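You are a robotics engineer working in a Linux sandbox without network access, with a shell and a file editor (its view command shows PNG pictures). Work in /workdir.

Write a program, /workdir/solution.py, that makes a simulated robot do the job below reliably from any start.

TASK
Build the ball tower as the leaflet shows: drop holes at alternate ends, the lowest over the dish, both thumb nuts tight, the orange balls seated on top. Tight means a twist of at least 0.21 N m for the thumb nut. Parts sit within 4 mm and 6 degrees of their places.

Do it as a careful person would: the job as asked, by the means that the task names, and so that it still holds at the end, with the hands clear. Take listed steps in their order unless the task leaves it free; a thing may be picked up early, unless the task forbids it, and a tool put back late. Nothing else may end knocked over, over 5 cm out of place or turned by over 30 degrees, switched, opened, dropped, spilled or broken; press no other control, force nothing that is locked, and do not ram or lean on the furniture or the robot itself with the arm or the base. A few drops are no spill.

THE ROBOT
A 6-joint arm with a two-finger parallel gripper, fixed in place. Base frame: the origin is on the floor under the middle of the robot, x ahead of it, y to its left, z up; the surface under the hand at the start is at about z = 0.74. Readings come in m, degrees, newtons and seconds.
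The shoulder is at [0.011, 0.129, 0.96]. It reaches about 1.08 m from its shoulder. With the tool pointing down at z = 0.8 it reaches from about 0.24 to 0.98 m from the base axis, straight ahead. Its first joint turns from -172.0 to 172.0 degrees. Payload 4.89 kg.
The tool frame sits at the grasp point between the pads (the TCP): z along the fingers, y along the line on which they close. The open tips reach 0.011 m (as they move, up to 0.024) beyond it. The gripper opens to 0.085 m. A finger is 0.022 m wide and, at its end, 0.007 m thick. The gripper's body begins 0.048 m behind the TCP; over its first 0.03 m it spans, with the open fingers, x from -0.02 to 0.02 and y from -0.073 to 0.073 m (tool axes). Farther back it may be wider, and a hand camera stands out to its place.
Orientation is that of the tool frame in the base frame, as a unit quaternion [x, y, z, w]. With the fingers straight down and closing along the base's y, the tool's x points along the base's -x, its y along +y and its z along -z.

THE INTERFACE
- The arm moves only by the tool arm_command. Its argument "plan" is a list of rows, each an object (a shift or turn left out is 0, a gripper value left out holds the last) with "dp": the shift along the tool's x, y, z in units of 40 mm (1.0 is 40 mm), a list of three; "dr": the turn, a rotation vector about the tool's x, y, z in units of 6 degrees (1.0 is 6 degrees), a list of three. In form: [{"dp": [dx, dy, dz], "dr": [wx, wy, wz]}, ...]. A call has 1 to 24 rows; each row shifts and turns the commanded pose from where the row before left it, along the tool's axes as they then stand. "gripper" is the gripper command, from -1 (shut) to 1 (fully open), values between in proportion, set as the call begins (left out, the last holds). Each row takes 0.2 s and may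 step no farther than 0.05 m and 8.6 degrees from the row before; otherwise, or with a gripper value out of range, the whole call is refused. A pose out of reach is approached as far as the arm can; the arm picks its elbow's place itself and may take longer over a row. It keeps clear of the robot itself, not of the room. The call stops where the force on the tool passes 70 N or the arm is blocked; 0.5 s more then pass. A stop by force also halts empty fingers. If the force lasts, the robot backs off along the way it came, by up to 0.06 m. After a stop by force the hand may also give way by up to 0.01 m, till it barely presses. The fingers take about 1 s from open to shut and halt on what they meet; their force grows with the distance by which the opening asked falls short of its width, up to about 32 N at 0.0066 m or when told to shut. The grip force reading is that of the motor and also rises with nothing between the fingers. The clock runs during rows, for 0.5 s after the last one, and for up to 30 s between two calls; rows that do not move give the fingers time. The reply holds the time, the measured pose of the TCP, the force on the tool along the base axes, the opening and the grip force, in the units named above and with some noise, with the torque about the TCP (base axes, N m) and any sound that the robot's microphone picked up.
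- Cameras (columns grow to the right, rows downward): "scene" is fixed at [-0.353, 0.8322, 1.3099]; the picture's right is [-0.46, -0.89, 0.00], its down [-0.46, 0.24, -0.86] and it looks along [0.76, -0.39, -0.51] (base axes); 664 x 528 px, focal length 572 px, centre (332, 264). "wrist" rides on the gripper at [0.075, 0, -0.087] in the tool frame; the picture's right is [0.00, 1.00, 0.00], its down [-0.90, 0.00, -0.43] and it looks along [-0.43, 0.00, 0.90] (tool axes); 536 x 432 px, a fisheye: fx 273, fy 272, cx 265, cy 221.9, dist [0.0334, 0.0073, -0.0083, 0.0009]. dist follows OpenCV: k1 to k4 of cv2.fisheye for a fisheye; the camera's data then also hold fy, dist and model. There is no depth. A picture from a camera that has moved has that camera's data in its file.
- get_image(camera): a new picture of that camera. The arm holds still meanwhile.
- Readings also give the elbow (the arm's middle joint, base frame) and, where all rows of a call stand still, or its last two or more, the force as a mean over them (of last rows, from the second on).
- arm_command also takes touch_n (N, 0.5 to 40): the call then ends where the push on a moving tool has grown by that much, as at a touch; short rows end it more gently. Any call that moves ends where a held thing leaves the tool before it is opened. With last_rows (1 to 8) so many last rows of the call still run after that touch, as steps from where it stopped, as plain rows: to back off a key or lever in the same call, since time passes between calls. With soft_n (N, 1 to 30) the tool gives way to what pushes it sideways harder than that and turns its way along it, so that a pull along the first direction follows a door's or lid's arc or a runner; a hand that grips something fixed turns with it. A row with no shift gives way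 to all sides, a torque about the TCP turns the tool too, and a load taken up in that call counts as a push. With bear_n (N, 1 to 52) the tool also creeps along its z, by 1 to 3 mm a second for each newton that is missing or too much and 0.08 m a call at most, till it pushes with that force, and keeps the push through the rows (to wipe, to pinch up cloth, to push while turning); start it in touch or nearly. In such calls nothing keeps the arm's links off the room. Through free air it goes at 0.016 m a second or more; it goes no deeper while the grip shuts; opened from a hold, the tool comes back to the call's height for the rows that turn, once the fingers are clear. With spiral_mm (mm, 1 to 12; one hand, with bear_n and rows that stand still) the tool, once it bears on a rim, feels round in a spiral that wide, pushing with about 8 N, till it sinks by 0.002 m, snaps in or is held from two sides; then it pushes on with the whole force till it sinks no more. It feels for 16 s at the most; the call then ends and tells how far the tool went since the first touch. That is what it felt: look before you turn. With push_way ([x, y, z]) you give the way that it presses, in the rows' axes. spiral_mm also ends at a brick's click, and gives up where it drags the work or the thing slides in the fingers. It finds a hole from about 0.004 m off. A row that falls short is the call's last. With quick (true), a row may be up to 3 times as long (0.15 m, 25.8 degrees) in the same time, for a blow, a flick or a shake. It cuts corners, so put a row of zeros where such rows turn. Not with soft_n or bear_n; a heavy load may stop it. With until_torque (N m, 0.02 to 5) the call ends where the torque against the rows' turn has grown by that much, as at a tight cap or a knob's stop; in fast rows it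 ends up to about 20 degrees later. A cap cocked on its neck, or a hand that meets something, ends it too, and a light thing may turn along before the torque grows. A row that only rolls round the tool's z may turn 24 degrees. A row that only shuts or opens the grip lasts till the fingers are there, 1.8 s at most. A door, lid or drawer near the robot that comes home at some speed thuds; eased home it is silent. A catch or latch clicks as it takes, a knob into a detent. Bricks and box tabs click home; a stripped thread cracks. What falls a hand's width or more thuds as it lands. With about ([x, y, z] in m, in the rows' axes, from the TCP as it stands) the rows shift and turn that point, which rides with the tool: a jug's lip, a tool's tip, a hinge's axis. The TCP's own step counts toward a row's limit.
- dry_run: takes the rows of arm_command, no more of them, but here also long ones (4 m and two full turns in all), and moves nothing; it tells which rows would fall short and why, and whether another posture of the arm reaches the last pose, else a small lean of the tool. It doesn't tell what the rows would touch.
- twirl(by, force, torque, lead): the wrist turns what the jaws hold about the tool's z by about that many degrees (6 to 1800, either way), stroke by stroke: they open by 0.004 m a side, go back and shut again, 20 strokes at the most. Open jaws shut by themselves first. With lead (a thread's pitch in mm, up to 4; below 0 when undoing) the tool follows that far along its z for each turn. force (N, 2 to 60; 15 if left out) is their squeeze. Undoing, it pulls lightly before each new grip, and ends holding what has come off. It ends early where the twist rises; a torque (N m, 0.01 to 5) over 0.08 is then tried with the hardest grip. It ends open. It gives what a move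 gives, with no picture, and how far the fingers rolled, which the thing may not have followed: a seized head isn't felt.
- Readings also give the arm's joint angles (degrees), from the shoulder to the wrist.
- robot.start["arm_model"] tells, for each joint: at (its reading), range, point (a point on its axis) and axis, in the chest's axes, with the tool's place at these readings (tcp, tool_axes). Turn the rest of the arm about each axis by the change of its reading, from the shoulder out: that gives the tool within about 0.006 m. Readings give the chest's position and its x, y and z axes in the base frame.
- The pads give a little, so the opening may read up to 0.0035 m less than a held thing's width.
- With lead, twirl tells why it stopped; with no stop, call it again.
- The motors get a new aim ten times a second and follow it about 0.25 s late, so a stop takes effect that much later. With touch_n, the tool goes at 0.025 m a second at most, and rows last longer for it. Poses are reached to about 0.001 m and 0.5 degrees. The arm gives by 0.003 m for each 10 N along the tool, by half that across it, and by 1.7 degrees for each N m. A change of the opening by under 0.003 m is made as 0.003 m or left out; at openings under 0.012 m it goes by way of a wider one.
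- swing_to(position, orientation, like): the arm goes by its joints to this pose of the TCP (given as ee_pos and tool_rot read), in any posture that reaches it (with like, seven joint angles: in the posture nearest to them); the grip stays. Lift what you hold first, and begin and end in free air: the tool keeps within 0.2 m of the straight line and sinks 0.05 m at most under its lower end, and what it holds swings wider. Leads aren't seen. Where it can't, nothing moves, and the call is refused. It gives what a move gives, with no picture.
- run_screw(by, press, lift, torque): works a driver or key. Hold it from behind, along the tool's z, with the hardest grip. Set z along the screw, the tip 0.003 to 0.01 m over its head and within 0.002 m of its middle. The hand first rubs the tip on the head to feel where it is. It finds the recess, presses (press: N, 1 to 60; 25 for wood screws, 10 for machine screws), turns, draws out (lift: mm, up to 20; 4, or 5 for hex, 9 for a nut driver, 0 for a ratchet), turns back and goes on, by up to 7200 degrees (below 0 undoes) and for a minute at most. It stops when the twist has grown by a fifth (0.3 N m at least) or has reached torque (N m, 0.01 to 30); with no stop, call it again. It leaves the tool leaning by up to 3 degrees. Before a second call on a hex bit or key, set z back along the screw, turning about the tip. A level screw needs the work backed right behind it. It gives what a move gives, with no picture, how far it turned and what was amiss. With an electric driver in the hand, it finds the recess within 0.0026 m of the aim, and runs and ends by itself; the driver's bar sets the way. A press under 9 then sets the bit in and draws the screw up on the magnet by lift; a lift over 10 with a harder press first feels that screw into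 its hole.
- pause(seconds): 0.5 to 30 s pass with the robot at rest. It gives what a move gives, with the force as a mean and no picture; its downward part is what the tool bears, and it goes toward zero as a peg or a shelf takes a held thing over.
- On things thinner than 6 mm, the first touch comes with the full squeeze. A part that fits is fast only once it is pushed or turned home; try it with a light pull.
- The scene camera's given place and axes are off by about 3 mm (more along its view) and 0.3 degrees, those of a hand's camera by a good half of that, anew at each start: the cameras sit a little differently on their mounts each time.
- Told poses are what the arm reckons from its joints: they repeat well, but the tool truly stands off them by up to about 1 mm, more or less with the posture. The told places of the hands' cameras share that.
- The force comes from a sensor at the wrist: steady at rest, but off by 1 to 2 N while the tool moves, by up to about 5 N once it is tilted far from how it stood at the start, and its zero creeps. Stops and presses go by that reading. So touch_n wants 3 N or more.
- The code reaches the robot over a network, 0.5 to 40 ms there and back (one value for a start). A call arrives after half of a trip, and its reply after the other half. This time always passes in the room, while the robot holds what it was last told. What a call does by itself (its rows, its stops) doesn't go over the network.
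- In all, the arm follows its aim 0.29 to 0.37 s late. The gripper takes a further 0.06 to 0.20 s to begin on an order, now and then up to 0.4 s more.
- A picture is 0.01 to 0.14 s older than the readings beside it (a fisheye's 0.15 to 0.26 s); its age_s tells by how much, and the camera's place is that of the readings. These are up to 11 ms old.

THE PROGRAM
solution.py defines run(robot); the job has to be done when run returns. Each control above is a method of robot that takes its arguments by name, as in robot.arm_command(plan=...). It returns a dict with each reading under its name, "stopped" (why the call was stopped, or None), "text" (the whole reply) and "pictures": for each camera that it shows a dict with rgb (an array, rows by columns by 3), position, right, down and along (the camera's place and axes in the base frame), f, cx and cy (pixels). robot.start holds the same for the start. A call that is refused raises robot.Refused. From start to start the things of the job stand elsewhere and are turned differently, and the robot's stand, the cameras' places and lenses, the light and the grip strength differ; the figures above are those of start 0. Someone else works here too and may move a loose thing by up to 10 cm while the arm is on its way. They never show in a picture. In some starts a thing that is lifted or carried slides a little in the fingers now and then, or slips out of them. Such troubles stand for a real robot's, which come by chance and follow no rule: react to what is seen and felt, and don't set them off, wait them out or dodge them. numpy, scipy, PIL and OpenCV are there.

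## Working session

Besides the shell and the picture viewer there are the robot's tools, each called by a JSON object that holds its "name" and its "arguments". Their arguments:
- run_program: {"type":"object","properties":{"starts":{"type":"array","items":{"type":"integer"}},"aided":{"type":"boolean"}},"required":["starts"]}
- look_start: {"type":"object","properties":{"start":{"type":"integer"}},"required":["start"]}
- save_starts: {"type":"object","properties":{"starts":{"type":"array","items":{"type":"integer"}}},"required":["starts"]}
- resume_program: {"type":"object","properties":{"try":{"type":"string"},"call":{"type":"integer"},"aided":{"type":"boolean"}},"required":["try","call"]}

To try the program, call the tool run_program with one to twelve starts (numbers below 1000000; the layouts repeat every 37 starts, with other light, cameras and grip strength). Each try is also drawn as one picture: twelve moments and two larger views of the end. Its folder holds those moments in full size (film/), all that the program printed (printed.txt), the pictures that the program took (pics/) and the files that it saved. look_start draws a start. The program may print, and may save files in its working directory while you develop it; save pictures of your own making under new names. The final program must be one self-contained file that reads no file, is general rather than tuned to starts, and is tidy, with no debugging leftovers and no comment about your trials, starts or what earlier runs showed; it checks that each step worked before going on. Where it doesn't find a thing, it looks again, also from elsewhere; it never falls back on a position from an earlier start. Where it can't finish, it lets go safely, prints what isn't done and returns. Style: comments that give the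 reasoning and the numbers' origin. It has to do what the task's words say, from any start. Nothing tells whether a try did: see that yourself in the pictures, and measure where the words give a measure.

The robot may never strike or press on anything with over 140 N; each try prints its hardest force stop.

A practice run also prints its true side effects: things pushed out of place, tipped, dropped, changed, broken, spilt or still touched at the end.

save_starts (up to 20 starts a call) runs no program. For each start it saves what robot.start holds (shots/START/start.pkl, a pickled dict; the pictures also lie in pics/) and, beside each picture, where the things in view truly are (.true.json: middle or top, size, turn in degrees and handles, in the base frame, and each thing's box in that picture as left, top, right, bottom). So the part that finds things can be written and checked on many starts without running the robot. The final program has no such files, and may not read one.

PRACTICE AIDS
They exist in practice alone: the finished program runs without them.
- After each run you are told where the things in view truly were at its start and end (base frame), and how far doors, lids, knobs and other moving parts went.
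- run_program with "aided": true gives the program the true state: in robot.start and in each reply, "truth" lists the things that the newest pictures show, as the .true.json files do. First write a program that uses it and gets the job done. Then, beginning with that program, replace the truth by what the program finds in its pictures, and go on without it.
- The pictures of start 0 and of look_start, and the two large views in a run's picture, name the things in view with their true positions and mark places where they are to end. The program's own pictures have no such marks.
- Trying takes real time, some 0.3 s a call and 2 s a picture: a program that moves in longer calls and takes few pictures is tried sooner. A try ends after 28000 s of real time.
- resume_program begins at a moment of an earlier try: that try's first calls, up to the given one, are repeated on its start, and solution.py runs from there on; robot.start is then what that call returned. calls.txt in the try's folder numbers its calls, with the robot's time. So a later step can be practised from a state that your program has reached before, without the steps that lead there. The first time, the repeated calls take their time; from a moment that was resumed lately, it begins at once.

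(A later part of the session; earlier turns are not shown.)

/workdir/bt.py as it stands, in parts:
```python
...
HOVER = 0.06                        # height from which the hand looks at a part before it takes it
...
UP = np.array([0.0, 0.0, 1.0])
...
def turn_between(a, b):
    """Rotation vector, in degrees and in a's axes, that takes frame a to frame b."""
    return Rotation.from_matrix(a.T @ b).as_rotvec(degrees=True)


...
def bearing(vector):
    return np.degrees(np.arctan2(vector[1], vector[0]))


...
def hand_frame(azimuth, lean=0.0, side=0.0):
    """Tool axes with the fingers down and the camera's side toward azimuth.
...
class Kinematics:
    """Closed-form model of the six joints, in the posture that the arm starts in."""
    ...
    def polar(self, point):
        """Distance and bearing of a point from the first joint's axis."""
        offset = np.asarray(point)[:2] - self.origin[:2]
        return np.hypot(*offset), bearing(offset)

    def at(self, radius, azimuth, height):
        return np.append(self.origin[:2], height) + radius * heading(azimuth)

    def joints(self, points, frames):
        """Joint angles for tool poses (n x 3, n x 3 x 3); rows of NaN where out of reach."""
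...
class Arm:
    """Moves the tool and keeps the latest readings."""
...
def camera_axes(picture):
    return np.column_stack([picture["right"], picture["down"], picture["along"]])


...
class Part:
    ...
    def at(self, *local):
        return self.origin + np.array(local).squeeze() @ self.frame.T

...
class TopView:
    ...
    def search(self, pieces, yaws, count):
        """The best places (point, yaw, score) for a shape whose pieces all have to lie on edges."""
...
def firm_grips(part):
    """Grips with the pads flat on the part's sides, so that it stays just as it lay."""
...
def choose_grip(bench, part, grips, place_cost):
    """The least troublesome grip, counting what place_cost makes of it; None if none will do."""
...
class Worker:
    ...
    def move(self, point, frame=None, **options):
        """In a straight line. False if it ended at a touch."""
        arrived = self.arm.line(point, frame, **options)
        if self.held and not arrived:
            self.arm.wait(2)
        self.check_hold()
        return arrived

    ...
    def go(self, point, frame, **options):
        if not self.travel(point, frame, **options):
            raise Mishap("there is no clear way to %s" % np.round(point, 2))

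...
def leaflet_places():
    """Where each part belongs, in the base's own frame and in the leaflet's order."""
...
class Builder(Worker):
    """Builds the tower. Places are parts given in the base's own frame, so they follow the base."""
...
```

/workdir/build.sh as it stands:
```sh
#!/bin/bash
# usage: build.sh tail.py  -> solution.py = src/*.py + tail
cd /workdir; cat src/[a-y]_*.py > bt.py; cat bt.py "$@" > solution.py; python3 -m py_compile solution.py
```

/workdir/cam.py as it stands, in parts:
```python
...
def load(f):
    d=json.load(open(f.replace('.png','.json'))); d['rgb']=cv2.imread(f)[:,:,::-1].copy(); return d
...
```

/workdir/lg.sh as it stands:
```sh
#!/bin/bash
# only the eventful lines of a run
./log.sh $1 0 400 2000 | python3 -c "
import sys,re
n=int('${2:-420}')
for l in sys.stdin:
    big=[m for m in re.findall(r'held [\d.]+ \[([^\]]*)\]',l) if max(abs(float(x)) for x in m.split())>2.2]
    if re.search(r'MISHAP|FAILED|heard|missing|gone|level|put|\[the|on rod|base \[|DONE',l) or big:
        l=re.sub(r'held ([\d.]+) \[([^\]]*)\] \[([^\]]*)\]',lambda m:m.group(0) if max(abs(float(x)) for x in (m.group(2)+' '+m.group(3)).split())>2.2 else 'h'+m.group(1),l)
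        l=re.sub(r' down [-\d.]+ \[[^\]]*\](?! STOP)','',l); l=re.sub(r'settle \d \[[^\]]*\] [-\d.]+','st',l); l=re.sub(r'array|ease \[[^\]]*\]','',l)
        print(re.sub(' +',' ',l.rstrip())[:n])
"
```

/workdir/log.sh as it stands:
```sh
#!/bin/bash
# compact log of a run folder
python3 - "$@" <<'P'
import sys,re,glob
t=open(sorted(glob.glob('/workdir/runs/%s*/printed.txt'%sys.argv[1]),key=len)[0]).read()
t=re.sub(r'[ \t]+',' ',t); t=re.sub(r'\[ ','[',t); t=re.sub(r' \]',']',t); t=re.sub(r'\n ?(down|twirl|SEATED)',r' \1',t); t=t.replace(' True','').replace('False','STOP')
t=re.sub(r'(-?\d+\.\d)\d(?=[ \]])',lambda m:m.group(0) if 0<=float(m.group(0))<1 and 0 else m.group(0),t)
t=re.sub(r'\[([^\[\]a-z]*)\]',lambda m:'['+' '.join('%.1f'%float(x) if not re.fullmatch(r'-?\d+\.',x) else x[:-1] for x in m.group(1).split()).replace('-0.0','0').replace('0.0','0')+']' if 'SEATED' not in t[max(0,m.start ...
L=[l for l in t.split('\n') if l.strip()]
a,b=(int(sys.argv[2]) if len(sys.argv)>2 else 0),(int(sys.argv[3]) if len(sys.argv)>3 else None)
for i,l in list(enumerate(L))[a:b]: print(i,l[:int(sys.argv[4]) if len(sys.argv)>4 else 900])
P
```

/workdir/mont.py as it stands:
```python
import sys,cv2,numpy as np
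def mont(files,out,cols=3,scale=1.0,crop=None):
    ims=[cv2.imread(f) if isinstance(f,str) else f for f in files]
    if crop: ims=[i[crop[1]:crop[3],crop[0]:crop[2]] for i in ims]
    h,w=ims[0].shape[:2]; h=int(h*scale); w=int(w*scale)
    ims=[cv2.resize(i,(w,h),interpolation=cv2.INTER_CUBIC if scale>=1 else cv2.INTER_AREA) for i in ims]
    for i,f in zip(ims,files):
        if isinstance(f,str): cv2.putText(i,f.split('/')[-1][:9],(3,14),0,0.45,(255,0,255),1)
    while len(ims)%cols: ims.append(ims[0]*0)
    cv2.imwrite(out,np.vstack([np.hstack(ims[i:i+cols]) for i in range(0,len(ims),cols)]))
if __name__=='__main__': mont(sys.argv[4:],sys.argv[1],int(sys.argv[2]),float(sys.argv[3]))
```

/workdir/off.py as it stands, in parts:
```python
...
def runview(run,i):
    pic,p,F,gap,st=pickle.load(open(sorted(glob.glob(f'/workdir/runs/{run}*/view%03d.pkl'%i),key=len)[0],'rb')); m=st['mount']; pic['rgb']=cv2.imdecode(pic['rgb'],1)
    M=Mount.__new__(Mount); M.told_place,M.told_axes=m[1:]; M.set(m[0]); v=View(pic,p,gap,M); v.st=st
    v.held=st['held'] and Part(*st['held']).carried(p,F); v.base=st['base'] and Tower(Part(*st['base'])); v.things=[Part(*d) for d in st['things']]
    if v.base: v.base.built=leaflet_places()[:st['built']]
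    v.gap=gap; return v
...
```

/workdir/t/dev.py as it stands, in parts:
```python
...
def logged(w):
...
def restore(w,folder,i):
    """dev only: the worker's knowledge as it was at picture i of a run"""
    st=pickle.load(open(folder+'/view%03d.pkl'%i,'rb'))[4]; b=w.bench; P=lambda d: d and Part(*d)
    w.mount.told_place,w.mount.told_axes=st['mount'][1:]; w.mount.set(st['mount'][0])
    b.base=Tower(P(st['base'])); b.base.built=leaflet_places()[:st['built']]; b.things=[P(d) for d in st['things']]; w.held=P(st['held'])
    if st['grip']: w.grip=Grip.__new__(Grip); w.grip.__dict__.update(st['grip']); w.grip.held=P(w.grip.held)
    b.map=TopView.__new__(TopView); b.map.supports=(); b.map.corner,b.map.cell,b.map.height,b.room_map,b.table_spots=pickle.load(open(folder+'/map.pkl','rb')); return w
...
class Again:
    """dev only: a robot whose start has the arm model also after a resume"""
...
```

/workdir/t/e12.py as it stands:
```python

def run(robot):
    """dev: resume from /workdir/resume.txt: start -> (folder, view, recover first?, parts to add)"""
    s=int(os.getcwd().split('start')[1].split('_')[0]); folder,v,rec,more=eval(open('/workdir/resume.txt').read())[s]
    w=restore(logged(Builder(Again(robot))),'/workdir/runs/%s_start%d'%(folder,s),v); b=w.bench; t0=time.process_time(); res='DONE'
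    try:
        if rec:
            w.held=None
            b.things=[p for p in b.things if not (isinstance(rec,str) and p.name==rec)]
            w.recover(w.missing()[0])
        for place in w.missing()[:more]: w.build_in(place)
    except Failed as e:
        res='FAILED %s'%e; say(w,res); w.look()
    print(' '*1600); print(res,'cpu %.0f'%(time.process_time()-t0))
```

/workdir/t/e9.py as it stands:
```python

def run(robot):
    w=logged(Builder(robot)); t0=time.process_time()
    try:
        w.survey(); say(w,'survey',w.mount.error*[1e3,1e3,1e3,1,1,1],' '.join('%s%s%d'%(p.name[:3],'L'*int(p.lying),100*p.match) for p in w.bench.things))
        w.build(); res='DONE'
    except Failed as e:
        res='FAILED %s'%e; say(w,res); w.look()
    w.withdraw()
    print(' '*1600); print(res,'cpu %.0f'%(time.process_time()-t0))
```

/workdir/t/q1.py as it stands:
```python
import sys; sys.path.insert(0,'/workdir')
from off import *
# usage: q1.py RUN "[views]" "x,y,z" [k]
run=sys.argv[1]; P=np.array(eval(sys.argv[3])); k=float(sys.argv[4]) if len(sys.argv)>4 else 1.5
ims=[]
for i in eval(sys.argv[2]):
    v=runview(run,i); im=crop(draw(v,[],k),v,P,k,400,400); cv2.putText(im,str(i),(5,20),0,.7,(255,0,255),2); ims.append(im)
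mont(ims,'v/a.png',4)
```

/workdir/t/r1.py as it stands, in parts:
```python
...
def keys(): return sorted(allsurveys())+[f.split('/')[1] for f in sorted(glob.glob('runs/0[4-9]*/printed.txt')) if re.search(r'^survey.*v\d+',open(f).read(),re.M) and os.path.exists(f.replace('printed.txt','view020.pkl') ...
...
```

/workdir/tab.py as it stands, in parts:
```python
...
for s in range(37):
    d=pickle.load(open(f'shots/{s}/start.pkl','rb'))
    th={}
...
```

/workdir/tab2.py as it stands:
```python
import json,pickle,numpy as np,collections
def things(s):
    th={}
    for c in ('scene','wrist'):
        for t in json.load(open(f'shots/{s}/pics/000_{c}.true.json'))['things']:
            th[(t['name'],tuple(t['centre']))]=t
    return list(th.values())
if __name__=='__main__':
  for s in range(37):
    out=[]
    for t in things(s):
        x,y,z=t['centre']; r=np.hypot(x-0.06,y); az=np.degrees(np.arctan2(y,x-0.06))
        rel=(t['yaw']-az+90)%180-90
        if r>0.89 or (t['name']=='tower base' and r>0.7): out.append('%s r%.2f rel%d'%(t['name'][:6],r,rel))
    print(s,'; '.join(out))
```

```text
truly, at the start (base frame, m): tower base middle [0.586, 0.388, 0.851], turned 41.0 degrees; catch dish middle [0.391, 0.751, 0.748], turned 107.0 degrees; metal spacer middle [0.377, 0.348, 0.752], turned 128.0 degrees; metal spacer middle [0.22, 0.654, 0.752], turned -43.0 degrees; red tower ramp middle [0.799, 0.179, 0.747], turned -43.0 degrees; metal spacer middle [0.326, 0.709, 0.752], turned -74.0 degrees; metal spacer middle [0.736, 0.414, 0.752], turned -144.0 degrees; yellow tower ramp middle [0.883, 0.275, 0.747], turned -46.0 degrees; metal spacer middle [0.414, 0.539, 0.76], turned 138.0 degrees; metal spacer middle [0.425, 0.403, 0.752], turned -71.0 degrees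; green tower ramp middle [0.672, 0.069, 0.747], turned 57.0 degrees; metal spacer middle [0.518, 0.488, 0.752], turned -86.0 degrees; metal spacer middle [0.272, 0.436, 0.752], turned -142.0 degrees; blue tower ramp middle [0.831, 0.241, 0.747], turned 139.0 degrees; top bar middle [1.022, 0.356, 0.754], turned 57.0 degrees; orange ball middle [0.23, 0.606, 0.749], turned 159.0 degrees
truly, at the end (base frame, m): tower base middle [0.586, 0.388, 0.851], turned 41.0 degrees; catch dish middle [0.637, 0.433, 0.769], turned -79.0 degrees; metal spacer middle [0.503, 0.318, 0.773], turned 143.0 degrees; metal spacer middle [0.668, 0.458, 0.851], turned -104.0 degrees; red tower ramp middle [0.585, 0.388, 0.792], turned 40.0 degrees; metal spacer middle [0.504, 0.319, 0.89], turned 175.0 degrees; metal spacer middle [0.668, 0.459, 0.89], turned 142.0 degrees; yellow tower ramp middle [0.586, 0.389, 0.831], turned -140.0 degrees; metal spacer middle [0.668, 0.458, 0.812], turned 97.0 degrees; metal spacer middle [0.504, 0.317, 0.812], turned -2.0 degrees; green tower ramp middle [0.586, 0.388, 0.87], turned 40.0 degrees; metal spacer middle [0.503, 0.318, 0.851], turned -76.0 degrees; metal spacer middle [0.667, 0.459, 0.773], turned 179.0 degrees; blue tower ramp middle [0.586, 0.388, 0.909], turned -139.0 degrees; top bar middle [0.586, 0.388, 0.931], turned 41.0 degrees; orange ball middle [0.538, 0.348, 0.951], turned 140.0 degrees
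held 0.68 [-0.01  0.09  0.13] [-0.01 -0.01  0.  ] sight 0.77 [-0.07 -0.55] rest 0.07 | t1355 c496 v98

 SEATED ball 0.71/0.3  | t1358 c499 v99
take ball 0 [0. 0.] 0.75 [-0.34  0.15] gap 18.7 22.2 held 0.62 [-0.25  0.65  0.01] [-0.05 -0.    0.  ] low 288 118 held 0.65 [-0.01  0.1   0.08] [-0.01 -0.01  0.  ] sight 0.8 [-0.12 -0.12] rest 0.22 | t1396 c515 v102

 SEATED ball 0.65/0.3  | t1399 c518 v103
take funnel 0 [0. 0.] 0.76 [-0.25  0.35] gap 51.5 21.7 held 0.6 [-0.02  0.52 -0.13] [ 0.26 -0.31  0.  ] low 173 121 held 0.62 [-0.01  0.11 -0.03] [-0.18 -0.05 -0.  ] sight 0.82 [0.4  0.36] settle 0 [-0.16  0.14] 0.0 
   down -0.42 [-1.26 -0.36  4.38] True 
 SEATED funnel 0.78/0.3  | t1433 c535 v107
tower (0.5815896092531458, array([ 0.16, -0.3 ,  0.  ])) 
 SEATED ball 0.73/0.6  | t1452 c544 v111

 SEATED ball 0.83/0.7  | t1452 c544 v111

 SEATED funnel 0.88/0.8  | t1452 c544 v111
                                                                                                                                                                                                                                                                                                                                                                                                                                                                                                                                                                                                                                                                                                                                                                                                                                                                                                                                                                                                                                                                                                                                                                                                                                                                                                                                                                                                                                                                                                                                                                         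                                                                                       
DONE cpu 48

start 145: the program ran to its end; ended at 1395 s after 525 calls; force stops 0; side effects: none; picture: runs/053_start145/film.png
truly, at the start (base frame, m): tower base middle [0.59, 0.429, 0.851], turned -41.0 degrees; catch dish middle [0.445, 0.835, 0.748], turned -170.0 degrees; metal spacer middle [0.458, 0.521, 0.752], turned -172.0 degrees; metal spacer middle [0.412, 0.369, 0.752], turned 118.0 degrees; red tower ramp middle [0.798, 0.231, 0.747], turned -49.0 degrees; metal spacer middle [0.391, 0.433, 0.752], turned 166.0 degrees; metal spacer middle [0.605, 0.298, 0.752], turned 52.0 degrees; yellow tower ramp middle [0.848, 0.392, 0.747], turned -43.0 degrees; metal spacer middle [0.237, 0.739, 0.752], turned 142.0 degrees; metal spacer middle [0.484, 0.374, 0.752], turned 152.0 degrees; green tower ramp middle [0.659, 0.131, 0.747], turned -47.0 degrees; metal spacer middle [0.387, 0.602, 0.76], turned 155.0 degrees; metal spacer middle [0.352, 0.784, 0.752], turned 46.0 degrees; blue tower ramp middle [1.014, 0.458, 0.747], turned -63.0 degrees; top bar middle [0.995, 0.339, 0.754], turned 138.0 degrees; orange ball middle [0.261, 0.62, 0.749], turned -30.0 degrees
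truly, at the end (base frame, m): tower base middle [0.59, 0.428, 0.851], turned -41.0 degrees; catch dish middle [0.641, 0.384, 0.769], turned -31.0 degrees; metal spacer middle [0.508, 0.499, 0.851], turned 102.0 degrees; metal spacer middle [0.508, 0.499, 0.773], turned 119.0 degrees; red tower ramp middle [0.589, 0.428, 0.792], turned -41.0 degrees; yellow tower ramp middle [0.59, 0.428, 0.831], turned 139.0 degrees; metal spacer middle [0.509, 0.498, 0.89], turned 110.0 degrees; metal spacer middle [0.508, 0.498, 0.812], turned 132.0 degrees; green tower ramp middle [0.59, 0.428, 0.87], turned -41.0 degrees; metal spacer middle [0.672, 0.357, 0.851], turned 139.0 degrees; metal spacer middle [0.671, 0.358, 0.89], turned -21.0 degrees; blue tower ramp middle [0.59, 0.429, 0.909], turned 139.0 degrees; top bar middle [0.59, 0.428, 0.931], turned -41.0 degrees; orange ball middle [0.543, 0.469, 0.951], turned -131.0 degrees; orange ball middle [0.574, 0.443, 0.951], turned -164.0 degrees; ball hopper middle [0.627, 0.396, 0.952], turned -106.0 degrees
9 129 held 0.72 [-0.01  0.    0.09] [-0.   -0.01  0.  ] sight 0.69 [0.01 0.01] rest -0.01 | t1285 c470 v95

 SEATED ball 0.61/0.8  | t1289 c473 v96
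take ball 0 [0. 0.] 0.79 [0.06 0.32] gap 18.6 18.7 held 0.67 [-0.16  0.47  0.01] [-0.04 -0.   -0.  ] low 285 126 held 0.69 [-0.    0.05  0.03] [-0.   -0.01  0.  ] sight 0.65 [0.31 0.33] rest 0.07 | t1327 c490 v99

 SEATED ball 0.65/0.4  | t1330 c493 v100
take funnel 0 [6. 0.] 0.78 [0.23 0.26] gap 51.3 20.8 held 0.56 [ 0.    0.34 -0.25] [ 0.39 -0.45  0.04] low 299 124 held 0.59 [-0.    0.08 -0.03] [-0.02 -0.12 -0.  ] sight 0.86 [-0.6  -0.06] settle 2 [-0.01 -0.1 ] 0.0 
   down -0.18 [0.02 0.62 0.43] False 
 SEATED funnel 0.80/0.3  | t1372 c514 v104
tower (0.6496499445631059, array([ 0.17, -0.17,  0.  ])) 
 SEATED ball 0.76/0.5  | t1389 c522 v108

 SEATED ball 0.74/0.4  | t1389 c522 v108

 SEATED funnel 0.78/0.5  | t1389 c522 v108
                                                                                                                                                                                                                                                                                                                                                                                                                                                                                                                                                                                                                                                                                                                                                                                                                                                                                                                                                                                                                                                                                                                                                                                                                                                                                                                                                                                                                                                                                                                                                                                                                                                                
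DONE cpu 51

start 82: the program ran to its end; ended at 1664 s after 678 calls; force stops 0; side effects: none; picture: runs/053_start82/film.png
truly, at the start (base frame, m): tower base middle [0.624, 0.438, 0.851], turned -57.0 degrees; catch dish middle [0.514, 0.779, 0.748], turned -53.0 degrees; metal spacer middle [0.248, 0.612, 0.752], turned -16.0 degrees; metal spacer middle [0.498, 0.853, 0.752], turned 119.0 degrees; red tower ramp middle [0.892, 0.208, 0.747], turned 132.0 degrees; metal spacer middle [0.686, 0.572, 0.752], turned -73.0 degrees; metal spacer middle [0.447, 0.817, 0.752], turned -120.0 degrees; yellow tower ramp middle [0.955, 0.307, 0.747], turned 147.0 degrees; metal spacer middle [0.392, 0.421, 0.752], turned 67.0 degrees; metal spacer middle [0.633, 0.675, 0.752], turned -170.0 degrees; green tower ramp middle [0.816, 0.208, 0.747], turned 136.0 degrees; metal spacer middle [0.397, 0.725, 0.748], turned 47.0 degrees; metal spacer middle [0.542, 0.363, 0.752], turned -85.0 degrees; blue tower ramp middle [0.612, 0.182, 0.747], turned 162.0 degrees; top bar middle [0.988, 0.508, 0.754], turned -75.0 degrees; orange ball middle [0.227, 0.689, 0.749], turned -54.0 degrees
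truly, at the end (base frame, m): tower base middle [0.624, 0.438, 0.851], turned -57.0 degrees; catch dish middle [0.661, 0.381, 0.769], turned -123.0 degrees; metal spacer middle [0.564, 0.528, 0.812], turned -10.0 degrees; metal spacer middle [0.564, 0.529, 0.89], turned 92.0 degrees; red tower ramp middle [0.623, 0.438, 0.792], turned -57.0 degrees; metal spacer middle [0.682, 0.348, 0.812], turned -37.0 degrees; metal spacer middle [0.682, 0.348, 0.851], turned 156.0 degrees; yellow tower ramp middle [0.624, 0.438, 0.831], turned 123.0 degrees; metal spacer middle [0.565, 0.529, 0.773], turned 45.0 degrees; metal spacer middle [0.564, 0.528, 0.851], turned -118.0 degrees; green tower ramp middle [0.623, 0.439, 0.87], turned -57.0 degrees; metal spacer middle [0.683, 0.347, 0.89], turned -93.0 degrees; metal spacer middle [0.683, 0.348, 0.773], turned -81.0 degrees; blue tower ramp middle [0.624, 0.438, 0.909], turned 123.0 degrees; top bar middle [0.623, 0.438, 0.931], turned -57.0 degrees; orange ball middle [0.227, 0.689, 0.749], turned -54.0 degrees
rray([249.85, 978.66, 754.  ]), 90, 0.25) | t1476 c590 v142
missing nut 1 [(array([ 101.12, 1105.64,  754.  ]), 90, 0.44, 0), (array([353.62, 956.27, 750.15]), 42, 0.43, 0), (array([249.  , 983.54, 754.  ]), 90, 0.4, 0)] | t1476 c590 v142
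missing nut 1 [(array([ 103.09, 1107.01,  754.  ]), 90, 0.45, 0), (array([247.89, 983.88, 754.  ]), 90, 0.44, 0), (array([258.75, 960.85, 747.  ]), 0, 0.44, 0)] | t1559 c646 v169
inspect nut [258.75 960.85 747.  ] 0 0.44 4 -> (array([257.93, 964.69, 754.  ]), 90, 0.28) | t1594 c657 v173
missing nut 1 [(array([611.6 , 500.45, 769.  ]), 0, 0.57, 330), (array([ 103.09, 1107.01,  754.  ]), 90, 0.45, 0), (array([247.89, 983.88, 754.  ]), 90, 0.44, 0)] | t1594 c657 v173
inspect nut [611.6  500.45 769.  ] 0 0.57 4 -> (array([612.28, 498.29, 779.49]), 56, 0.14) | t1652 c674 v177
FAILED no nut is to be seen | t1652 c674 v177
                                                                                                                                                                                                                                                                                                                                                                                                                                                                                                                                                                                                                                                                                                                                                                                                                                                                                                                                                                                                                                                                                                                                                                                                                                                                                                                                                                                                                                                                                                                                                                                                                                                                
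FAILED no nut is to be seen cpu 117
```

```bash
cd /workdir; sed -i "s/print(' '\*1600); print(res/print(' '*3000); print(res/" t/e9.py t/e12.py; ./lg.sh 053_start98 330 | head -14; echo; ./lg.sh 053_start82 400 | tail -n +8 | head -14
```

```text
5 take red 0 [-20 -3] 0.86 [-0.2 0.5] gap 34.0 27.5 h0.72 put 0.65 | t239 c107 v29
13 MISHAP | t536 c251 v56
14 tower (0.7115431645520421, ([-0.1 , -0.31, 0.])) missing ramp 1 [(([-31.83, -421.48, 747.5]), 0, 0.81, 134)] | t562 c267 v62
17 MISHAP | t591 c289 v67
18 tower (0.6994731009119256, ([0.16, -0.06, 0.])) missing ramp 1 [(([-31.78, -421.95, 747.5]), 0, 0.79, 134)] | t616 c305 v73
21 MISHAP | t643 c324 v78
22 tower (0.7062784109705866, ([-0.1 , -0.06, 0.])) missing ramp 1 [(([-31.71, -421.57, 747.5]), 0, 0.84, 134)] | t669 c340 v84
25 MISHAP | t695 c360 v89
26 tower (0.7162085496027646, ([-0.1, 0.1, 0.])) missing ramp 1 [(([-31.71, -421.61, 747.5]), 0, 0.82, 134)] | t719 c376 v95
29 MISHAP | t746 c398 v100
30 tower (0.7236572597730503, ([-0.05, -0.07, 0.])) missing ramp 1 [(([-31.59, -421.95, 747.5]), 0, 0.82, 134)] | t767 c412 v106
33 MISHAP | t796 c432 v111
34 tower (0.720967548112033, ([0.11, 0.1 , 0.])) missing ramp 1 [(([-32.08, -421.72, 747.5]), 0, 0.8, 134)] | t822 c448 v117
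37 MISHAP | t850 c471 v122

22 take nut 0 [0 0] 0.72 [-0.1 0.1] gap 27.6 39.9 h0.66 [heard: thud] LOST at [0.7 0.5 1.1] Trying again, since the nut is not in the fingers.
23 MISHAP | t1007 c456 v97
24 tower (0.576869580137695, ([-0.72, -0.18, 0.])) missing nut 1 [(([304.01, 930.77, 754.]), 90, 0.49, 0), (([349.11, 951.19, 754.]), 90, 0.48, 0), (([314.46, 907.81, 747.]), 180, 0.48, 0)] | t1032 c470 v103
28 missing nut 1 [(([304.01, 930.77, 754.]), 90, 0.49, 0), (([349.11, 951.19, 754.]), 90, 0.48, 0), (([314.46, 907.81, 747.]), 180, 0.48, 0)] | t1126 c504 v115
29 0.17/0.6 0.13/1.1 0.15/1.1 0.11/1.6 on rod 0.17 946.0 | t1126 c504 v115
30 take nut 0 [-26 0] 0.77 [0.2 0.7] gap 27.6 33.1 h0.52 low 242 0 put 0.21 | t1167 c518 v117
32 missing nut 1 [(([101.12, 1105.64, 754.]), 90, 0.44, 0), (([353.62, 956.27, 750.15]), 42, 0.43, 0), (([249. , 983.54, 754.]), 90, 0.4, 0)] | t1413 c568 v134
35 missing nut 1 [(([101.12, 1105.64, 754.]), 90, 0.44, 0), (([353.62, 956.27, 750.15]), 42, 0.43, 0), (([249. , 983.54, 754.]), 90, 0.4, 0)] | t1476 c590 v142
36 missing nut 1 [(([103.09, 1107.01, 754.]), 90, 0.45, 0), (([247.89, 983.88, 754.]), 90, 0.44, 0), (([258.75, 960.85, 747.]), 0, 0.44, 0)] | t1559 c646 v169
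38 missing nut 1 [(([611.6 , 500.45, 769.]), 0, 0.57, 330), (([103.09, 1107.01, 754.]), 90, 0.45, 0), (([247.89, 983.88, 754.]), 90, 0.44, 0)] | t1594 c657 v173
40 FAILED no nut is to be seen | t1652 c674 v177
41 FAILED no nut is to be seen cpu 117
```

```bash
cd /workdir && ./log.sh 053_start98 11 13 600; grep -n "" runs/053_start98/calls.txt | sed -n '236,254p' | cut -c1-140; python3 - <<'E'
from off import *
st=pickle.load(open('shots/24/start.pkl','rb')); kin=Kinematics(st)
v=runview('053_start98',56); print(v.tcp,bearing(v.frame[:,0]),kin.joints(v.tcp,v.frame),kin.limits, kin.polar(v.tcp), st['joint angles'])
E
python3 t/q1.py 053_start82 "[174,175,176,177]" "0.6116,0.500,0.769" 1.6
```

```text
11 take spacer 0 [6 0] 0.71 [0.3 0.5] gap 18.1 27.2 held 0.61 [-0.6 0.3 -0.1] [0 0 -0] low 325 187 held 0.49 [0 0.1 0.2] [0.5 0 0.1] sight 0.79 [0.3 0.2] 0.79 settle 4 [0.3 0.4] 0.0  down 27.36 [-0.3 0 -0.7]  down -3.54 [0 -0.2 -0.3]  SEATED spacer 0.70/0.7 | t526 c243 v55
12 take green 0 [0 0] 0.82 [-0.3 0.2] gap 24.1 0.1 LOST at [0 -0.5 1.0] Trying again, since the green is not in the fingers.
236:236 511.2 s arm_command
237:237 513.0 s arm_command
238:238 514.9 s arm_command
239:239 518.3 s arm_command
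240:240 521.2 s arm_command
241:241 523.0 s arm_command
242:242 525.5 s arm_command
243:243 525.5 s get_image
244:244 528.1 s arm_command
245:245 530.6 s arm_command
246:246 531.5 s arm_command
247:247 531.5 s get_image
248:248 532.4 s arm_command
249:249 533.2 s arm_command
250:250 535.3 s arm_command
251:251 536.1 s arm_command
252:252 538.0 s arm_command
253:253 539.2 s arm_command
254:254 540.3 s arm_command
[ 0.01 -0.45  0.96] 134.76187739480284 [[-113.84   -2.08  119.1   115.8    89.79  -68.61]] [[-167.  167.]
 [ -92.  109.]
 [   8.  161.]
 [ -63.  270.]
 [-167.  167.]
 [-172.  172.]] (np.float64(0.4492797124286829), np.float64(-96.37680786193924)) [-97.6, -2.6, 0.0, 99.2, 96.7, 90.0, -97.6]
```

View /workdir/v/a.png

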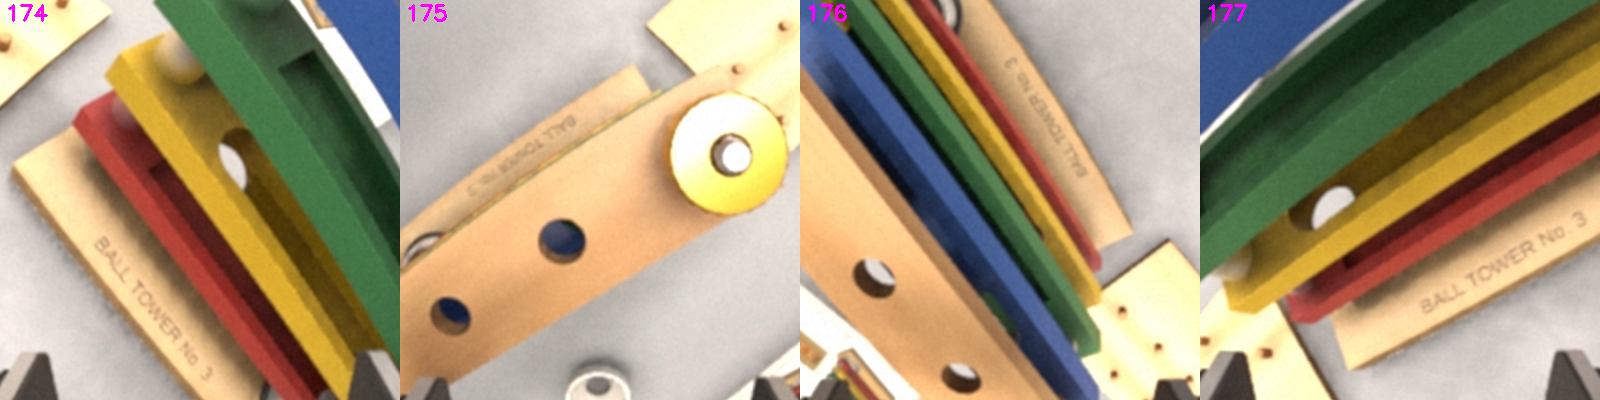

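```bash
cd /workdir && ls runs/053_start98 | grep -v view; grep -o "\[the[^]]*\]" runs/053_start98/printed.txt | sort | uniq -c; python3 - <<'E'
import pickle
st=pickle.load(open('shots/24/start.pkl','rb')); print(st.keys()); print(st['text'][:1500])
E
```

```text
calls.txt
film
film.png
map.pkl
pics
printed.txt
solution.py
dict_keys(['stopped', 'text', 'time_s', 'ee_pos', 'tool_rot', 'contact_force', 'torque', 'finger_gap', 'grasp_force', 'joint angles', 'elbow', 'chest position', 'chest axes', 'pictures', 'arm_model'])
time_s: 0.0
ee_pos: [0.1302, -0.4841, 1.0973]
tool_rot: [0.0, 1.0, 0.0, 0.0]
contact_force: [0.0, 0.0, 0.0]
torque: [0.0, 0.0, 0.0]
finger_gap: 0.0851
grasp_force: 0.0
joint angles: [-97.6, -2.6, 0.0, 99.2, 96.7, 90.0, -97.6]
elbow: [0.0689, 0.0181, 1.3848]
chest position: [0.0001, -0.0, 0.96]
chest axes: [[1.0, 0.0, 0.0], [0.0, 1.0, 0.0], [0.0, 0.0, 1.0]]
```

View /workdir/runs/053_start98/film.png

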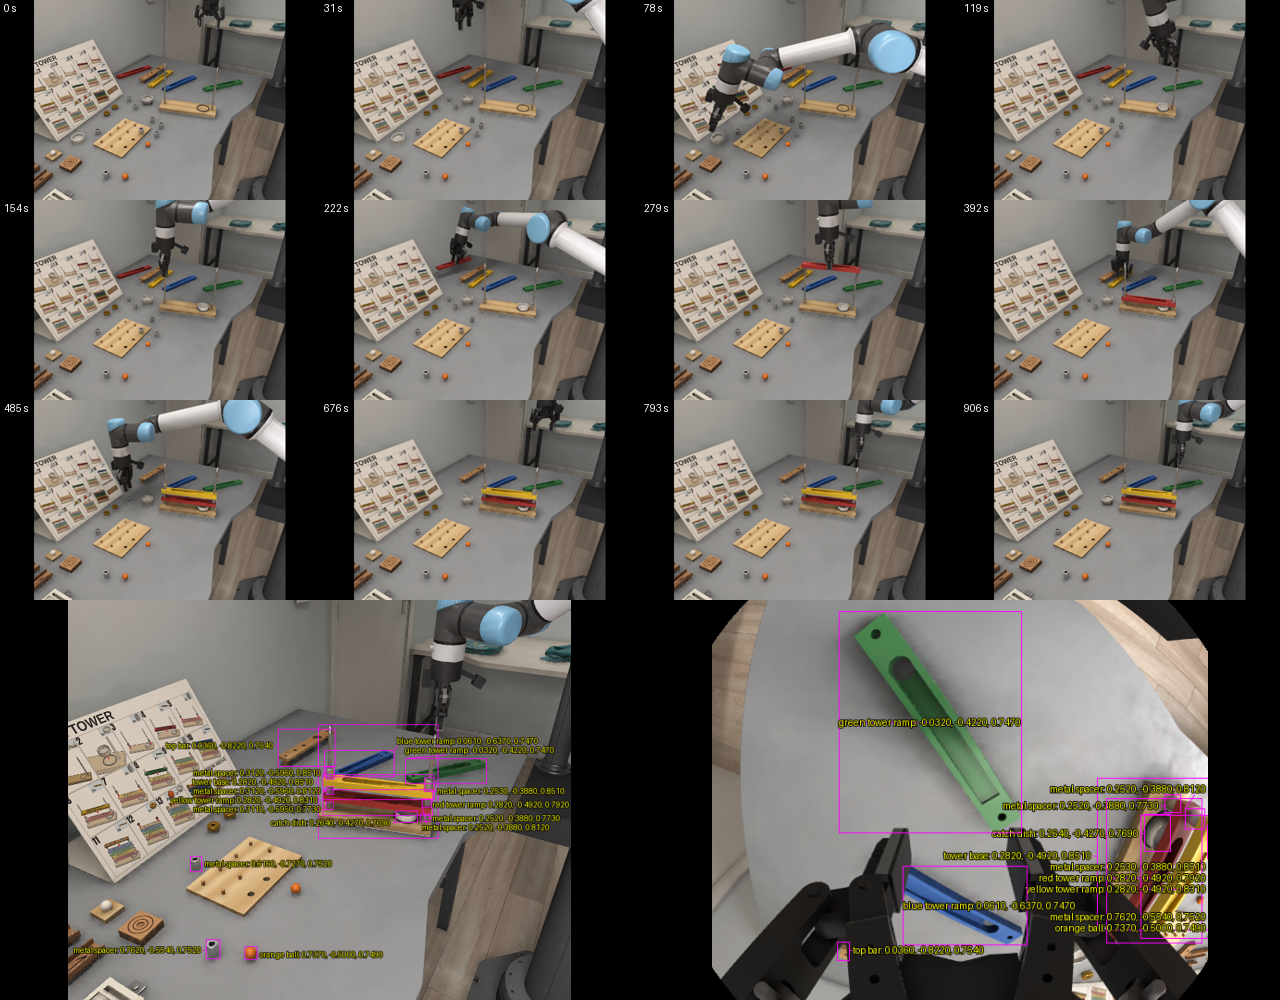

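```bash
cd /workdir && cat > t/e14.py <<'E'

def run(robot):
    w=restore(logged(Builder(Again(robot))),'/workdir/runs/053_start98',55); arm=w.arm
    w.bench.base.built=leaflet_places()[:9]; w.held=None
    note=arm.note
    def n(r):
        print('>>',re.sub(r'\s+',' ',r['text'])[:520]); return note(r)
    import re
    arm.note=n
    part=[p for p in w.bench.things if p.name=='green'][0]
    g=choose_grip(w.bench,part,firm_grips(part),lambda h,gap:0); print(g.point,bearing(g.frame[:,0]),w.kin.joints(g.point,g.frame))
    w.go(g.point+HOVER*UP,g.frame,gap=g.opening)
    r=robot.dry_run(plan=[{'dp':list(arm.frame.T@(g.point-arm.p)/.04)}]); print(r['text'][:900], {k:v for k,v in r.items() if k!='text'})
    w.move(g.point+HOVER*UP,g.frame,step=.01,still=2)
E
./build.sh t/dev.py t/e14.py
```

```text
(no output)
```

{"name": "resume_program", "arguments": {"try": "053_start98", "call": 243, "aided": true}}

```text
start 98: the program ran to its end; ended at 533 s after 5 calls; force stops 0; side effects: none; picture: runs/054_start98/film.png
truly, at the start (base frame, m): tower base middle [0.282, -0.492, 0.851], turned 106.0 degrees; catch dish middle [0.679, -0.768, 0.748], turned 64.0 degrees; metal spacer middle [0.513, -0.519, 0.752], turned 61.0 degrees; metal spacer middle [0.351, -0.771, 0.752], turned 18.0 degrees; red tower ramp middle [0.061, -0.946, 0.747], turned 161.0 degrees; metal spacer middle [0.44, -0.584, 0.752], turned 76.0 degrees; metal spacer middle [0.393, -0.703, 0.752], turned -79.0 degrees; yellow tower ramp middle [0.061, -0.757, 0.747], turned -180.0 degrees; metal spacer middle [0.616, -0.727, 0.752], turned 143.0 degrees; metal spacer middle [0.762, -0.554, 0.752], turned -119.0 degrees; green tower ramp middle [-0.032, -0.422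, 0.747], turned 144.0 degrees; metal spacer middle [0.534, -0.576, 0.76], turned 66.0 degrees; metal spacer middle [0.456, -0.531, 0.752], turned -174.0 degrees; blue tower ramp middle [0.061, -0.637, 0.747], turned -19.0 degrees; top bar middle [0.036, -0.822, 0.754], turned 177.0 degrees; orange ball middle [0.737, -0.5, 0.749], turned -118.0 degrees
truly, at the end (base frame, m): tower base middle [0.282, -0.492, 0.851], turned 106.0 degrees; catch dish middle [0.264, -0.427, 0.769], turned -85.0 degrees; metal spacer middle [0.252, -0.388, 0.773], turned 30.0 degrees; metal spacer middle [0.253, -0.388, 0.851], turned -8.0 degrees; red tower ramp middle [0.282, -0.492, 0.792], turned 106.0 degrees; metal spacer middle [0.312, -0.596, 0.812], turned 77.0 degrees; metal spacer middle [0.312, -0.596, 0.851], turned -85.0 degrees; yellow tower ramp middle [0.282, -0.492, 0.831], turned -74.0 degrees; metal spacer middle [0.616, -0.727, 0.752], turned 143.0 degrees; metal spacer middle [0.762, -0.554, 0.752], turned -119.0 degrees; green tower ramp middle [-0.032, -0.422, 0.747], turned 144.0 degrees; metal spacer middle [0.252, -0.388, 0.812], turned 38.0 degrees; metal spacer middle [0.311, -0.595, 0.773], turned -178.0 degrees; blue tower ramp middle [0.061, -0.637, 0.747], turned -19.0 degrees; top bar middle [0.036, -0.822, 0.754], turned 177.0 degrees; orange ball middle [0.737, -0.5, 0.749], turned -118.0 degrees
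 0.018, 0.024], 'yaw': 30.0, 'tilt': 0, 'foot_top_z': [0.761, 0.785]}, {'name': 'metal spacer', 'centre': [0.253, -0.388, 0.851], 'size': [0.018, 0.018, 0.024], 'yaw': -8.0, 'tilt': 0, 'foot_top_z': [0.839, 0.863]}, {'name': 'red tower ramp', 'centre': [0.282, -0.492, 0.792], 'size': [0.24, 0.034, 0.015], 'yaw': 106.0, 'tilt': 0, 'foot_top_z': [0.785, 0.8]}, {'name': 'metal spacer', 'centre': [0.312, -0.596, 0.812], 'size': [0.018, 0.018, 0.024], 'yaw': 77.0, 'tilt': 0, 'foot_top_z': [0.8, 0.824]}, {'name': 'metal spacer', 'centre': [0.312, -0.596, 0.851], 'size': [0.018, 0.018, 0.024], 'yaw': -85.0, 'tilt': 0, 'foot_top_z': [0.839, 0.863]}, {'name': 'yellow tower ramp', 'centre': [0.282, -0.492, 0.831], 'size': [0.24, 0.034, 0.015], 'yaw': -74.0, 'tilt': 0, 'foot_top_z': [0.824, 0.839]}, {'name': 'metal spacer', 'centre': [0.616, -0.727, 0.752], 'size': [0.018, 0.018, 0.024], 'yaw': 143.0, 'tilt': 0, 'foot_top_z': [0.74, 0.764]}, {'name': 'metal spacer', 'centre': [0.762, -0.554, 0.752], 'size': [0.018, 0.018, 0.024], 'yaw': -119.0, 'tilt': 0, 'foot_top_z': [0.74, 0.764]}, {'name': 'green tower ramp', 'centre': [-0.032, -0.422, 0.747], 'size': [0.24, 0.034, 0.015], 'yaw': 144.0, 'tilt': 0, 'foot_top_z': [0.74, 0.755]}, {'name': 'metal spacer', 'centre': [0.252, -0.388, 0.812], 'size': [0.018, 0.018, 0.024], 'yaw': 38.0, 'tilt': 0, 'foot_top_z': [0.8, 0.824]}, {'name': 'metal spacer', 'centre': [0.311, -0.595, 0.773], 'size': [0.018, 0.018, 0.024], 'yaw': -178.0, 'tilt': 0, 'foot_top_z': [0.761, 0.785]}, {'name': 'blue tower ramp', 'centre': [0.061, -0.637, 0.747], 'size': [0.24, 0.034, 0.015], 'yaw': -19.0, 'tilt': 0, 'foot_top_z': [0.74, 0.755]}, {'name': 'top bar', 'centre': [0.036, -0.822, 0.754], 'size': [0.24, 0.036, 0.028], 'yaw': 177.0, 'tilt': 0, 'foot_top_z': [0.74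, 0.768]}, {'name': 'orange ball', 'centre': [0.737, -0.5, 0.749], 'size': [0.019, 0.019, 0.019], 'yaw': -118.0, 'tilt': 0, 'foot_top_z': [0.74, 0.759]}], 'pictures': {}}
>> time_s: 532.5 ee_pos: [0.0074, -0.4475, 0.9544] tool_rot: [0.381, 0.925, 0.007, 0.0] contact_force: [0.2, -0.2, 0.5] torque: [0.05, 0.03, 0.01] finger_gap: 0.05 grasp_force: 0.0 joint angles: [-114.0, -1.5, 0.0, 120.0, 117.7, 90.1, -69.1] elbow: [0.0711, 0.007, 1.3852] out of reach, approached as far as the arm can: row 1 (row 1: the arm would meet the robot's body; short by 0.01 m and 1.0 degrees) joints allow a turn about the tool's z of: [0.0, -100.0] chest position: [0.0001, 0.0, 0.96] chest axes: [[1.0, 0.0, 0
```

```bash
cd /workdir && cut -c1-900 runs/054_start98/printed.txt; python3 - <<'E'
import pickle,numpy as np
np.set_printoptions(precision=3,suppress=True)
st=pickle.load(open('shots/24/start.pkl','rb')); m=st['arm_model']
for k,v in m.items(): print(k,np.array(v) if not isinstance(v,str) else v)
E
```

```text
[-0.03 -0.42  0.76] 143.9107961122404 [[-120.33   19.5   135.03  154.53   90.    -84.24]]
>> time_s: 528.2 ee_pos: [0.0453, -0.433, 1.0475] tool_rot: [0.424, 0.906, 0.014, 0.003] contact_force: [0.1, 0.1, 0.2] torque: [0.01, 0.02, 0.01] finger_gap: 0.05 grasp_force: 0.0 joint angles: [-110.3, -8.6, 0.0, 111.6, 101.4, 89.5, -60.2] elbow: [0.089, 0.0571, 1.3801] out of reach, approached as far as the arm can: row 9 (row 9: the arm would meet the robot's body; short by 0.012 m and 2.0 degrees) joints allow a turn about the tool's z of: [230.0, -110.0] chest position: [0.0001, 0.0, 0.96] chest axes: [[1.0, -0.
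>> time_s: 530.8 ee_pos: [0.0073, -0.4475, 0.9543] tool_rot: [0.381, 0.924, 0.007, -0.001] contact_force: [0.2, 0.2, 0.5] torque: [0.0, 0.04, 0.01] finger_gap: 0.05 grasp_force: 0.1 joint angles: [-114.0, -1.5, 0.0, 120.0, 117.7, 90.1, -69.2] elbow: [0.0711, 0.007, 1.3852] out of reach, approached as far as the arm can: row 10 (row 10: the arm would meet the robot's body; short by 0.009 m and 0.0 degrees) joints allow a turn about the tool's z of: [0.0, -100.0] chest position: [0.0001, 0.0, 0.96] chest axes: [[1.0, 0.
>> time_s: 531.7 ee_pos: [0.0074, -0.4475, 0.9544] tool_rot: [0.381, 0.924, 0.007, -0.001] contact_force: [-0.2, 0.0, 0.6] torque: [0.02, -0.02, 0.03] finger_gap: 0.05 grasp_force: 0.1 joint angles: [-114.0, -1.5, 0.0, 120.0, 117.7, 90.1, -69.1] elbow: [0.0711, 0.007, 1.3852] out of reach, approached as far as the arm can: row 1 (row 1: the arm would meet the robot's body; short by 0.011 m and 1.0 degrees) joints allow a turn about the tool's z of: [0.0, -100.0] chest position: [0.0001, 0.0, 0.96] chest axes: [[1.0, 0
would fall short: row 1 (row 1: the arm would meet the robot's body; short by 0.195 m and 0.0 degrees; no clear posture reaches the last pose from here; it does with the tool turned by [0.0, 30.0, 0.0] degrees about the base axes) {'stopped': None, 'would fall short': "row 1 (row 1: the arm would meet the robot's body; short by 0.195 m and 0.0 degrees; no clear posture reaches the last pose from here; it does with the tool turned by [0.0, 30.0, 0.0] degrees about the base axes)", 'truth': [{'name': 'tower base', 'centre': [0.282, -0.492, 0.851], 'size': [0.25, 0.08, 0.223], 'yaw': 106.0, 'tilt': 0, 'foot_top_z': [0.74, 0.963]}, {'name': 'catch dish', 'centre': [0.264, -0.427, 0.769], 'size': [0.048, 0.048, 0.016], 'yaw': -85.0, 'tilt': 0, 'foot_top_z':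 [0.761, 0.777]}, {'name': 'metal spacer', 'centre': [0.252, -0.388, 0.773], 'size': [0.018, 0.018, 0.024], 'yaw': 30.0, 'tilt': 0, 'foot_
>> time_s: 532.5 ee_pos: [0.0074, -0.4475, 0.9544] tool_rot: [0.381, 0.925, 0.007, 0.0] contact_force: [0.2, -0.2, 0.5] torque: [0.05, 0.03, 0.01] finger_gap: 0.05 grasp_force: 0.0 joint angles: [-114.0, -1.5, 0.0, 120.0, 117.7, 90.1, -69.1] elbow: [0.0711, 0.007, 1.3852] out of reach, approached as far as the arm can: row 1 (row 1: the arm would meet the robot's body; short by 0.01 m and 1.0 degrees) joints allow a turn about the tool's z of: [0.0, -100.0] chest position: [0.0001, 0.0, 0.96] chest axes: [[1.0, 0.0, 0
at [-97.63  -2.56   0.    99.19  96.65  90.03 -97.63]
range [[-170.  170.]
 [ -95.  112.]
 [   0.    0.]
 [   2.  164.]
 [ -66.  273.]
 [-170.  170.]
 [-175.  175.]]
point [[ 0.06   0.     0.   ]
 [ 0.197 -0.018  0.   ]
 [ 0.197 -0.018  0.   ]
 [ 0.07   0.018  0.425]
 [ 0.018 -0.368  0.379]
 [ 0.144 -0.385  0.379]
 [ 0.13  -0.484  0.279]]
axis [[ 0.     0.     1.   ]
 [ 0.991 -0.133  0.   ]
 [ 0.     0.     0.   ]
 [ 0.991 -0.133  0.   ]
 [-0.991  0.133  0.   ]
 [ 0.133  0.991 -0.   ]
 [-0.001 -0.    -1.   ]]
slides [False False False False False False False]
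tcp [ 0.13  -0.484  0.137]
tool_axes [[-1.    -0.     0.001]
 [-0.     1.    -0.   ]
 [-0.001 -0.    -1.   ]]
```

View /workdir/shots/24/pics/000_scene.png

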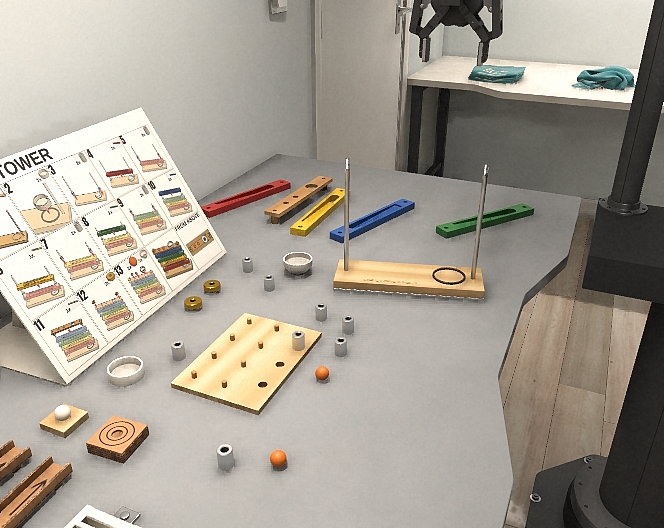

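```bash
cd /workdir && python3 - <<'E'
from off import *
ims=[]
for s in range(37):
    st=pickle.load(open(f'shots/{s}/start.pkl','rb')); c=st['pictures']['scene']
    A=camera_axes(c); l=(np.array([-.1,-.2,.9])-c['position'])@A; u=l[:2]/l[2]*c['f']+[c['cx'],c['cy']]
    kin=Kinematics(st); az=[kin.polar(t['centre'])[1] for t in things(s)]
    if min(az)<-30 or max(az)>100: print(s,np.round(c['position'],2),u.round(),round(min(az)),round(max(az)), st['chest position'],end=' || ')
    if 0<u[0]<700 and l[2]>0:
        im=c['rgb'][:,:,::-1].copy(); cv2.putText(im,str(s),(5,30),0,1,(255,0,255),2); ims.append(im[:,332:])
print(len(ims)); mont(ims[:5],'v/a.png',5)
E
```

```text
13 [-0.55 -0.44  1.24] [ 70. 418.] -80 -12 [-0.0, -0.0001, 0.9599] || 24 [ 1.18 -0.23  1.28] [616. 157.] -102 -36 [0.0001, -0.0, 0.96] || 30 [0.56 0.29 1.3 ] [762. 327.] -101 -31 [-0.0, -0.0, 0.9602] || 3
```

View /workdir/v/a.png

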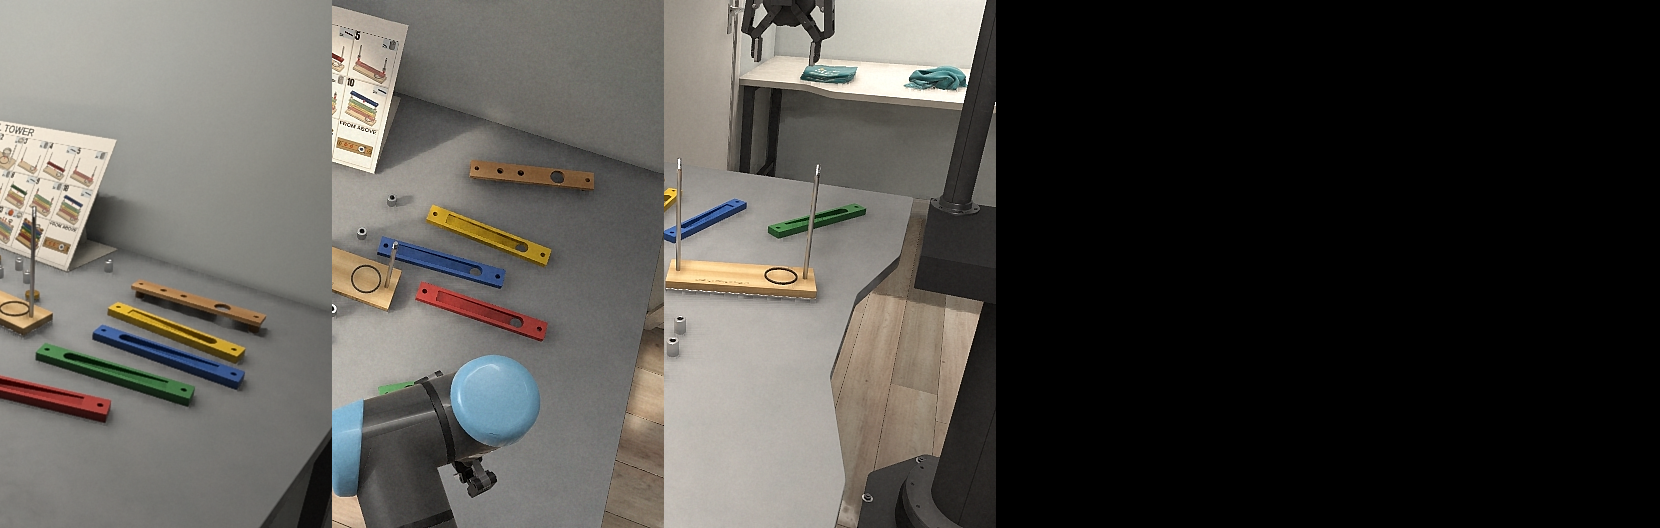

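```bash
cd /workdir && cat > t/e15.py <<'E'

def run(robot):
    import re
    arm=Arm(robot); kin=arm.kin; out=[]
    az0=kin.polar(arm.p)[1]
    def probe(poses):
        rows=[];p,f=arm.p,arm.frame
        for P,F in poses:
            rows.append({'dp':list(f.T@(P-p)/.04),'dr':list(turn_between(f,F)/6)}); p,f=P,F
        try: r=robot.dry_run(plan=rows)
        except robot.Refused as e: return 'REF '+str(e)[:80]
        return r.get('would fall short')
    for r,z in ((.3,1.06),(.45,1.06),(.6,1.06),(.8,1.06),(.3,.76),(.45,.76),(.6,.76),(.8,.76)):
        for sign in (-1,1):
            base=sign*80
            def pose(a): return kin.at(r,a,z),hand_frame(a+180)
            lead=[(kin.at(.5,a,1.06),hand_frame(a+180)) for a in np.linspace(az0,base,5)]
            res=None
            for A in (np.arange(0,46,3),np.arange(45,100,3)):
                A=base+sign*A; m=probe(lead+([] if abs(A[0])==80 else [pose(base),pose(base+sign*22)])[:2*(abs(A[0])!=80)]+[pose(a) for a in A[:17]])
                if m:
                    k=int(re.search(r'row (\d+)',m).group(1))-6-2*(abs(A[0])!=80) if m[:3]!='REF' else -1
                    res=(r,z,int(A[k]) if k>=0 else k,re.search(r': ([^;]*)',m).group(1)[-22:] if m[:3]!='REF' else m); break
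            out.append(res)
    print(' '*3000); print(out)
E
./build.sh t/dev.py t/e15.py
```

```text
(no output)
```

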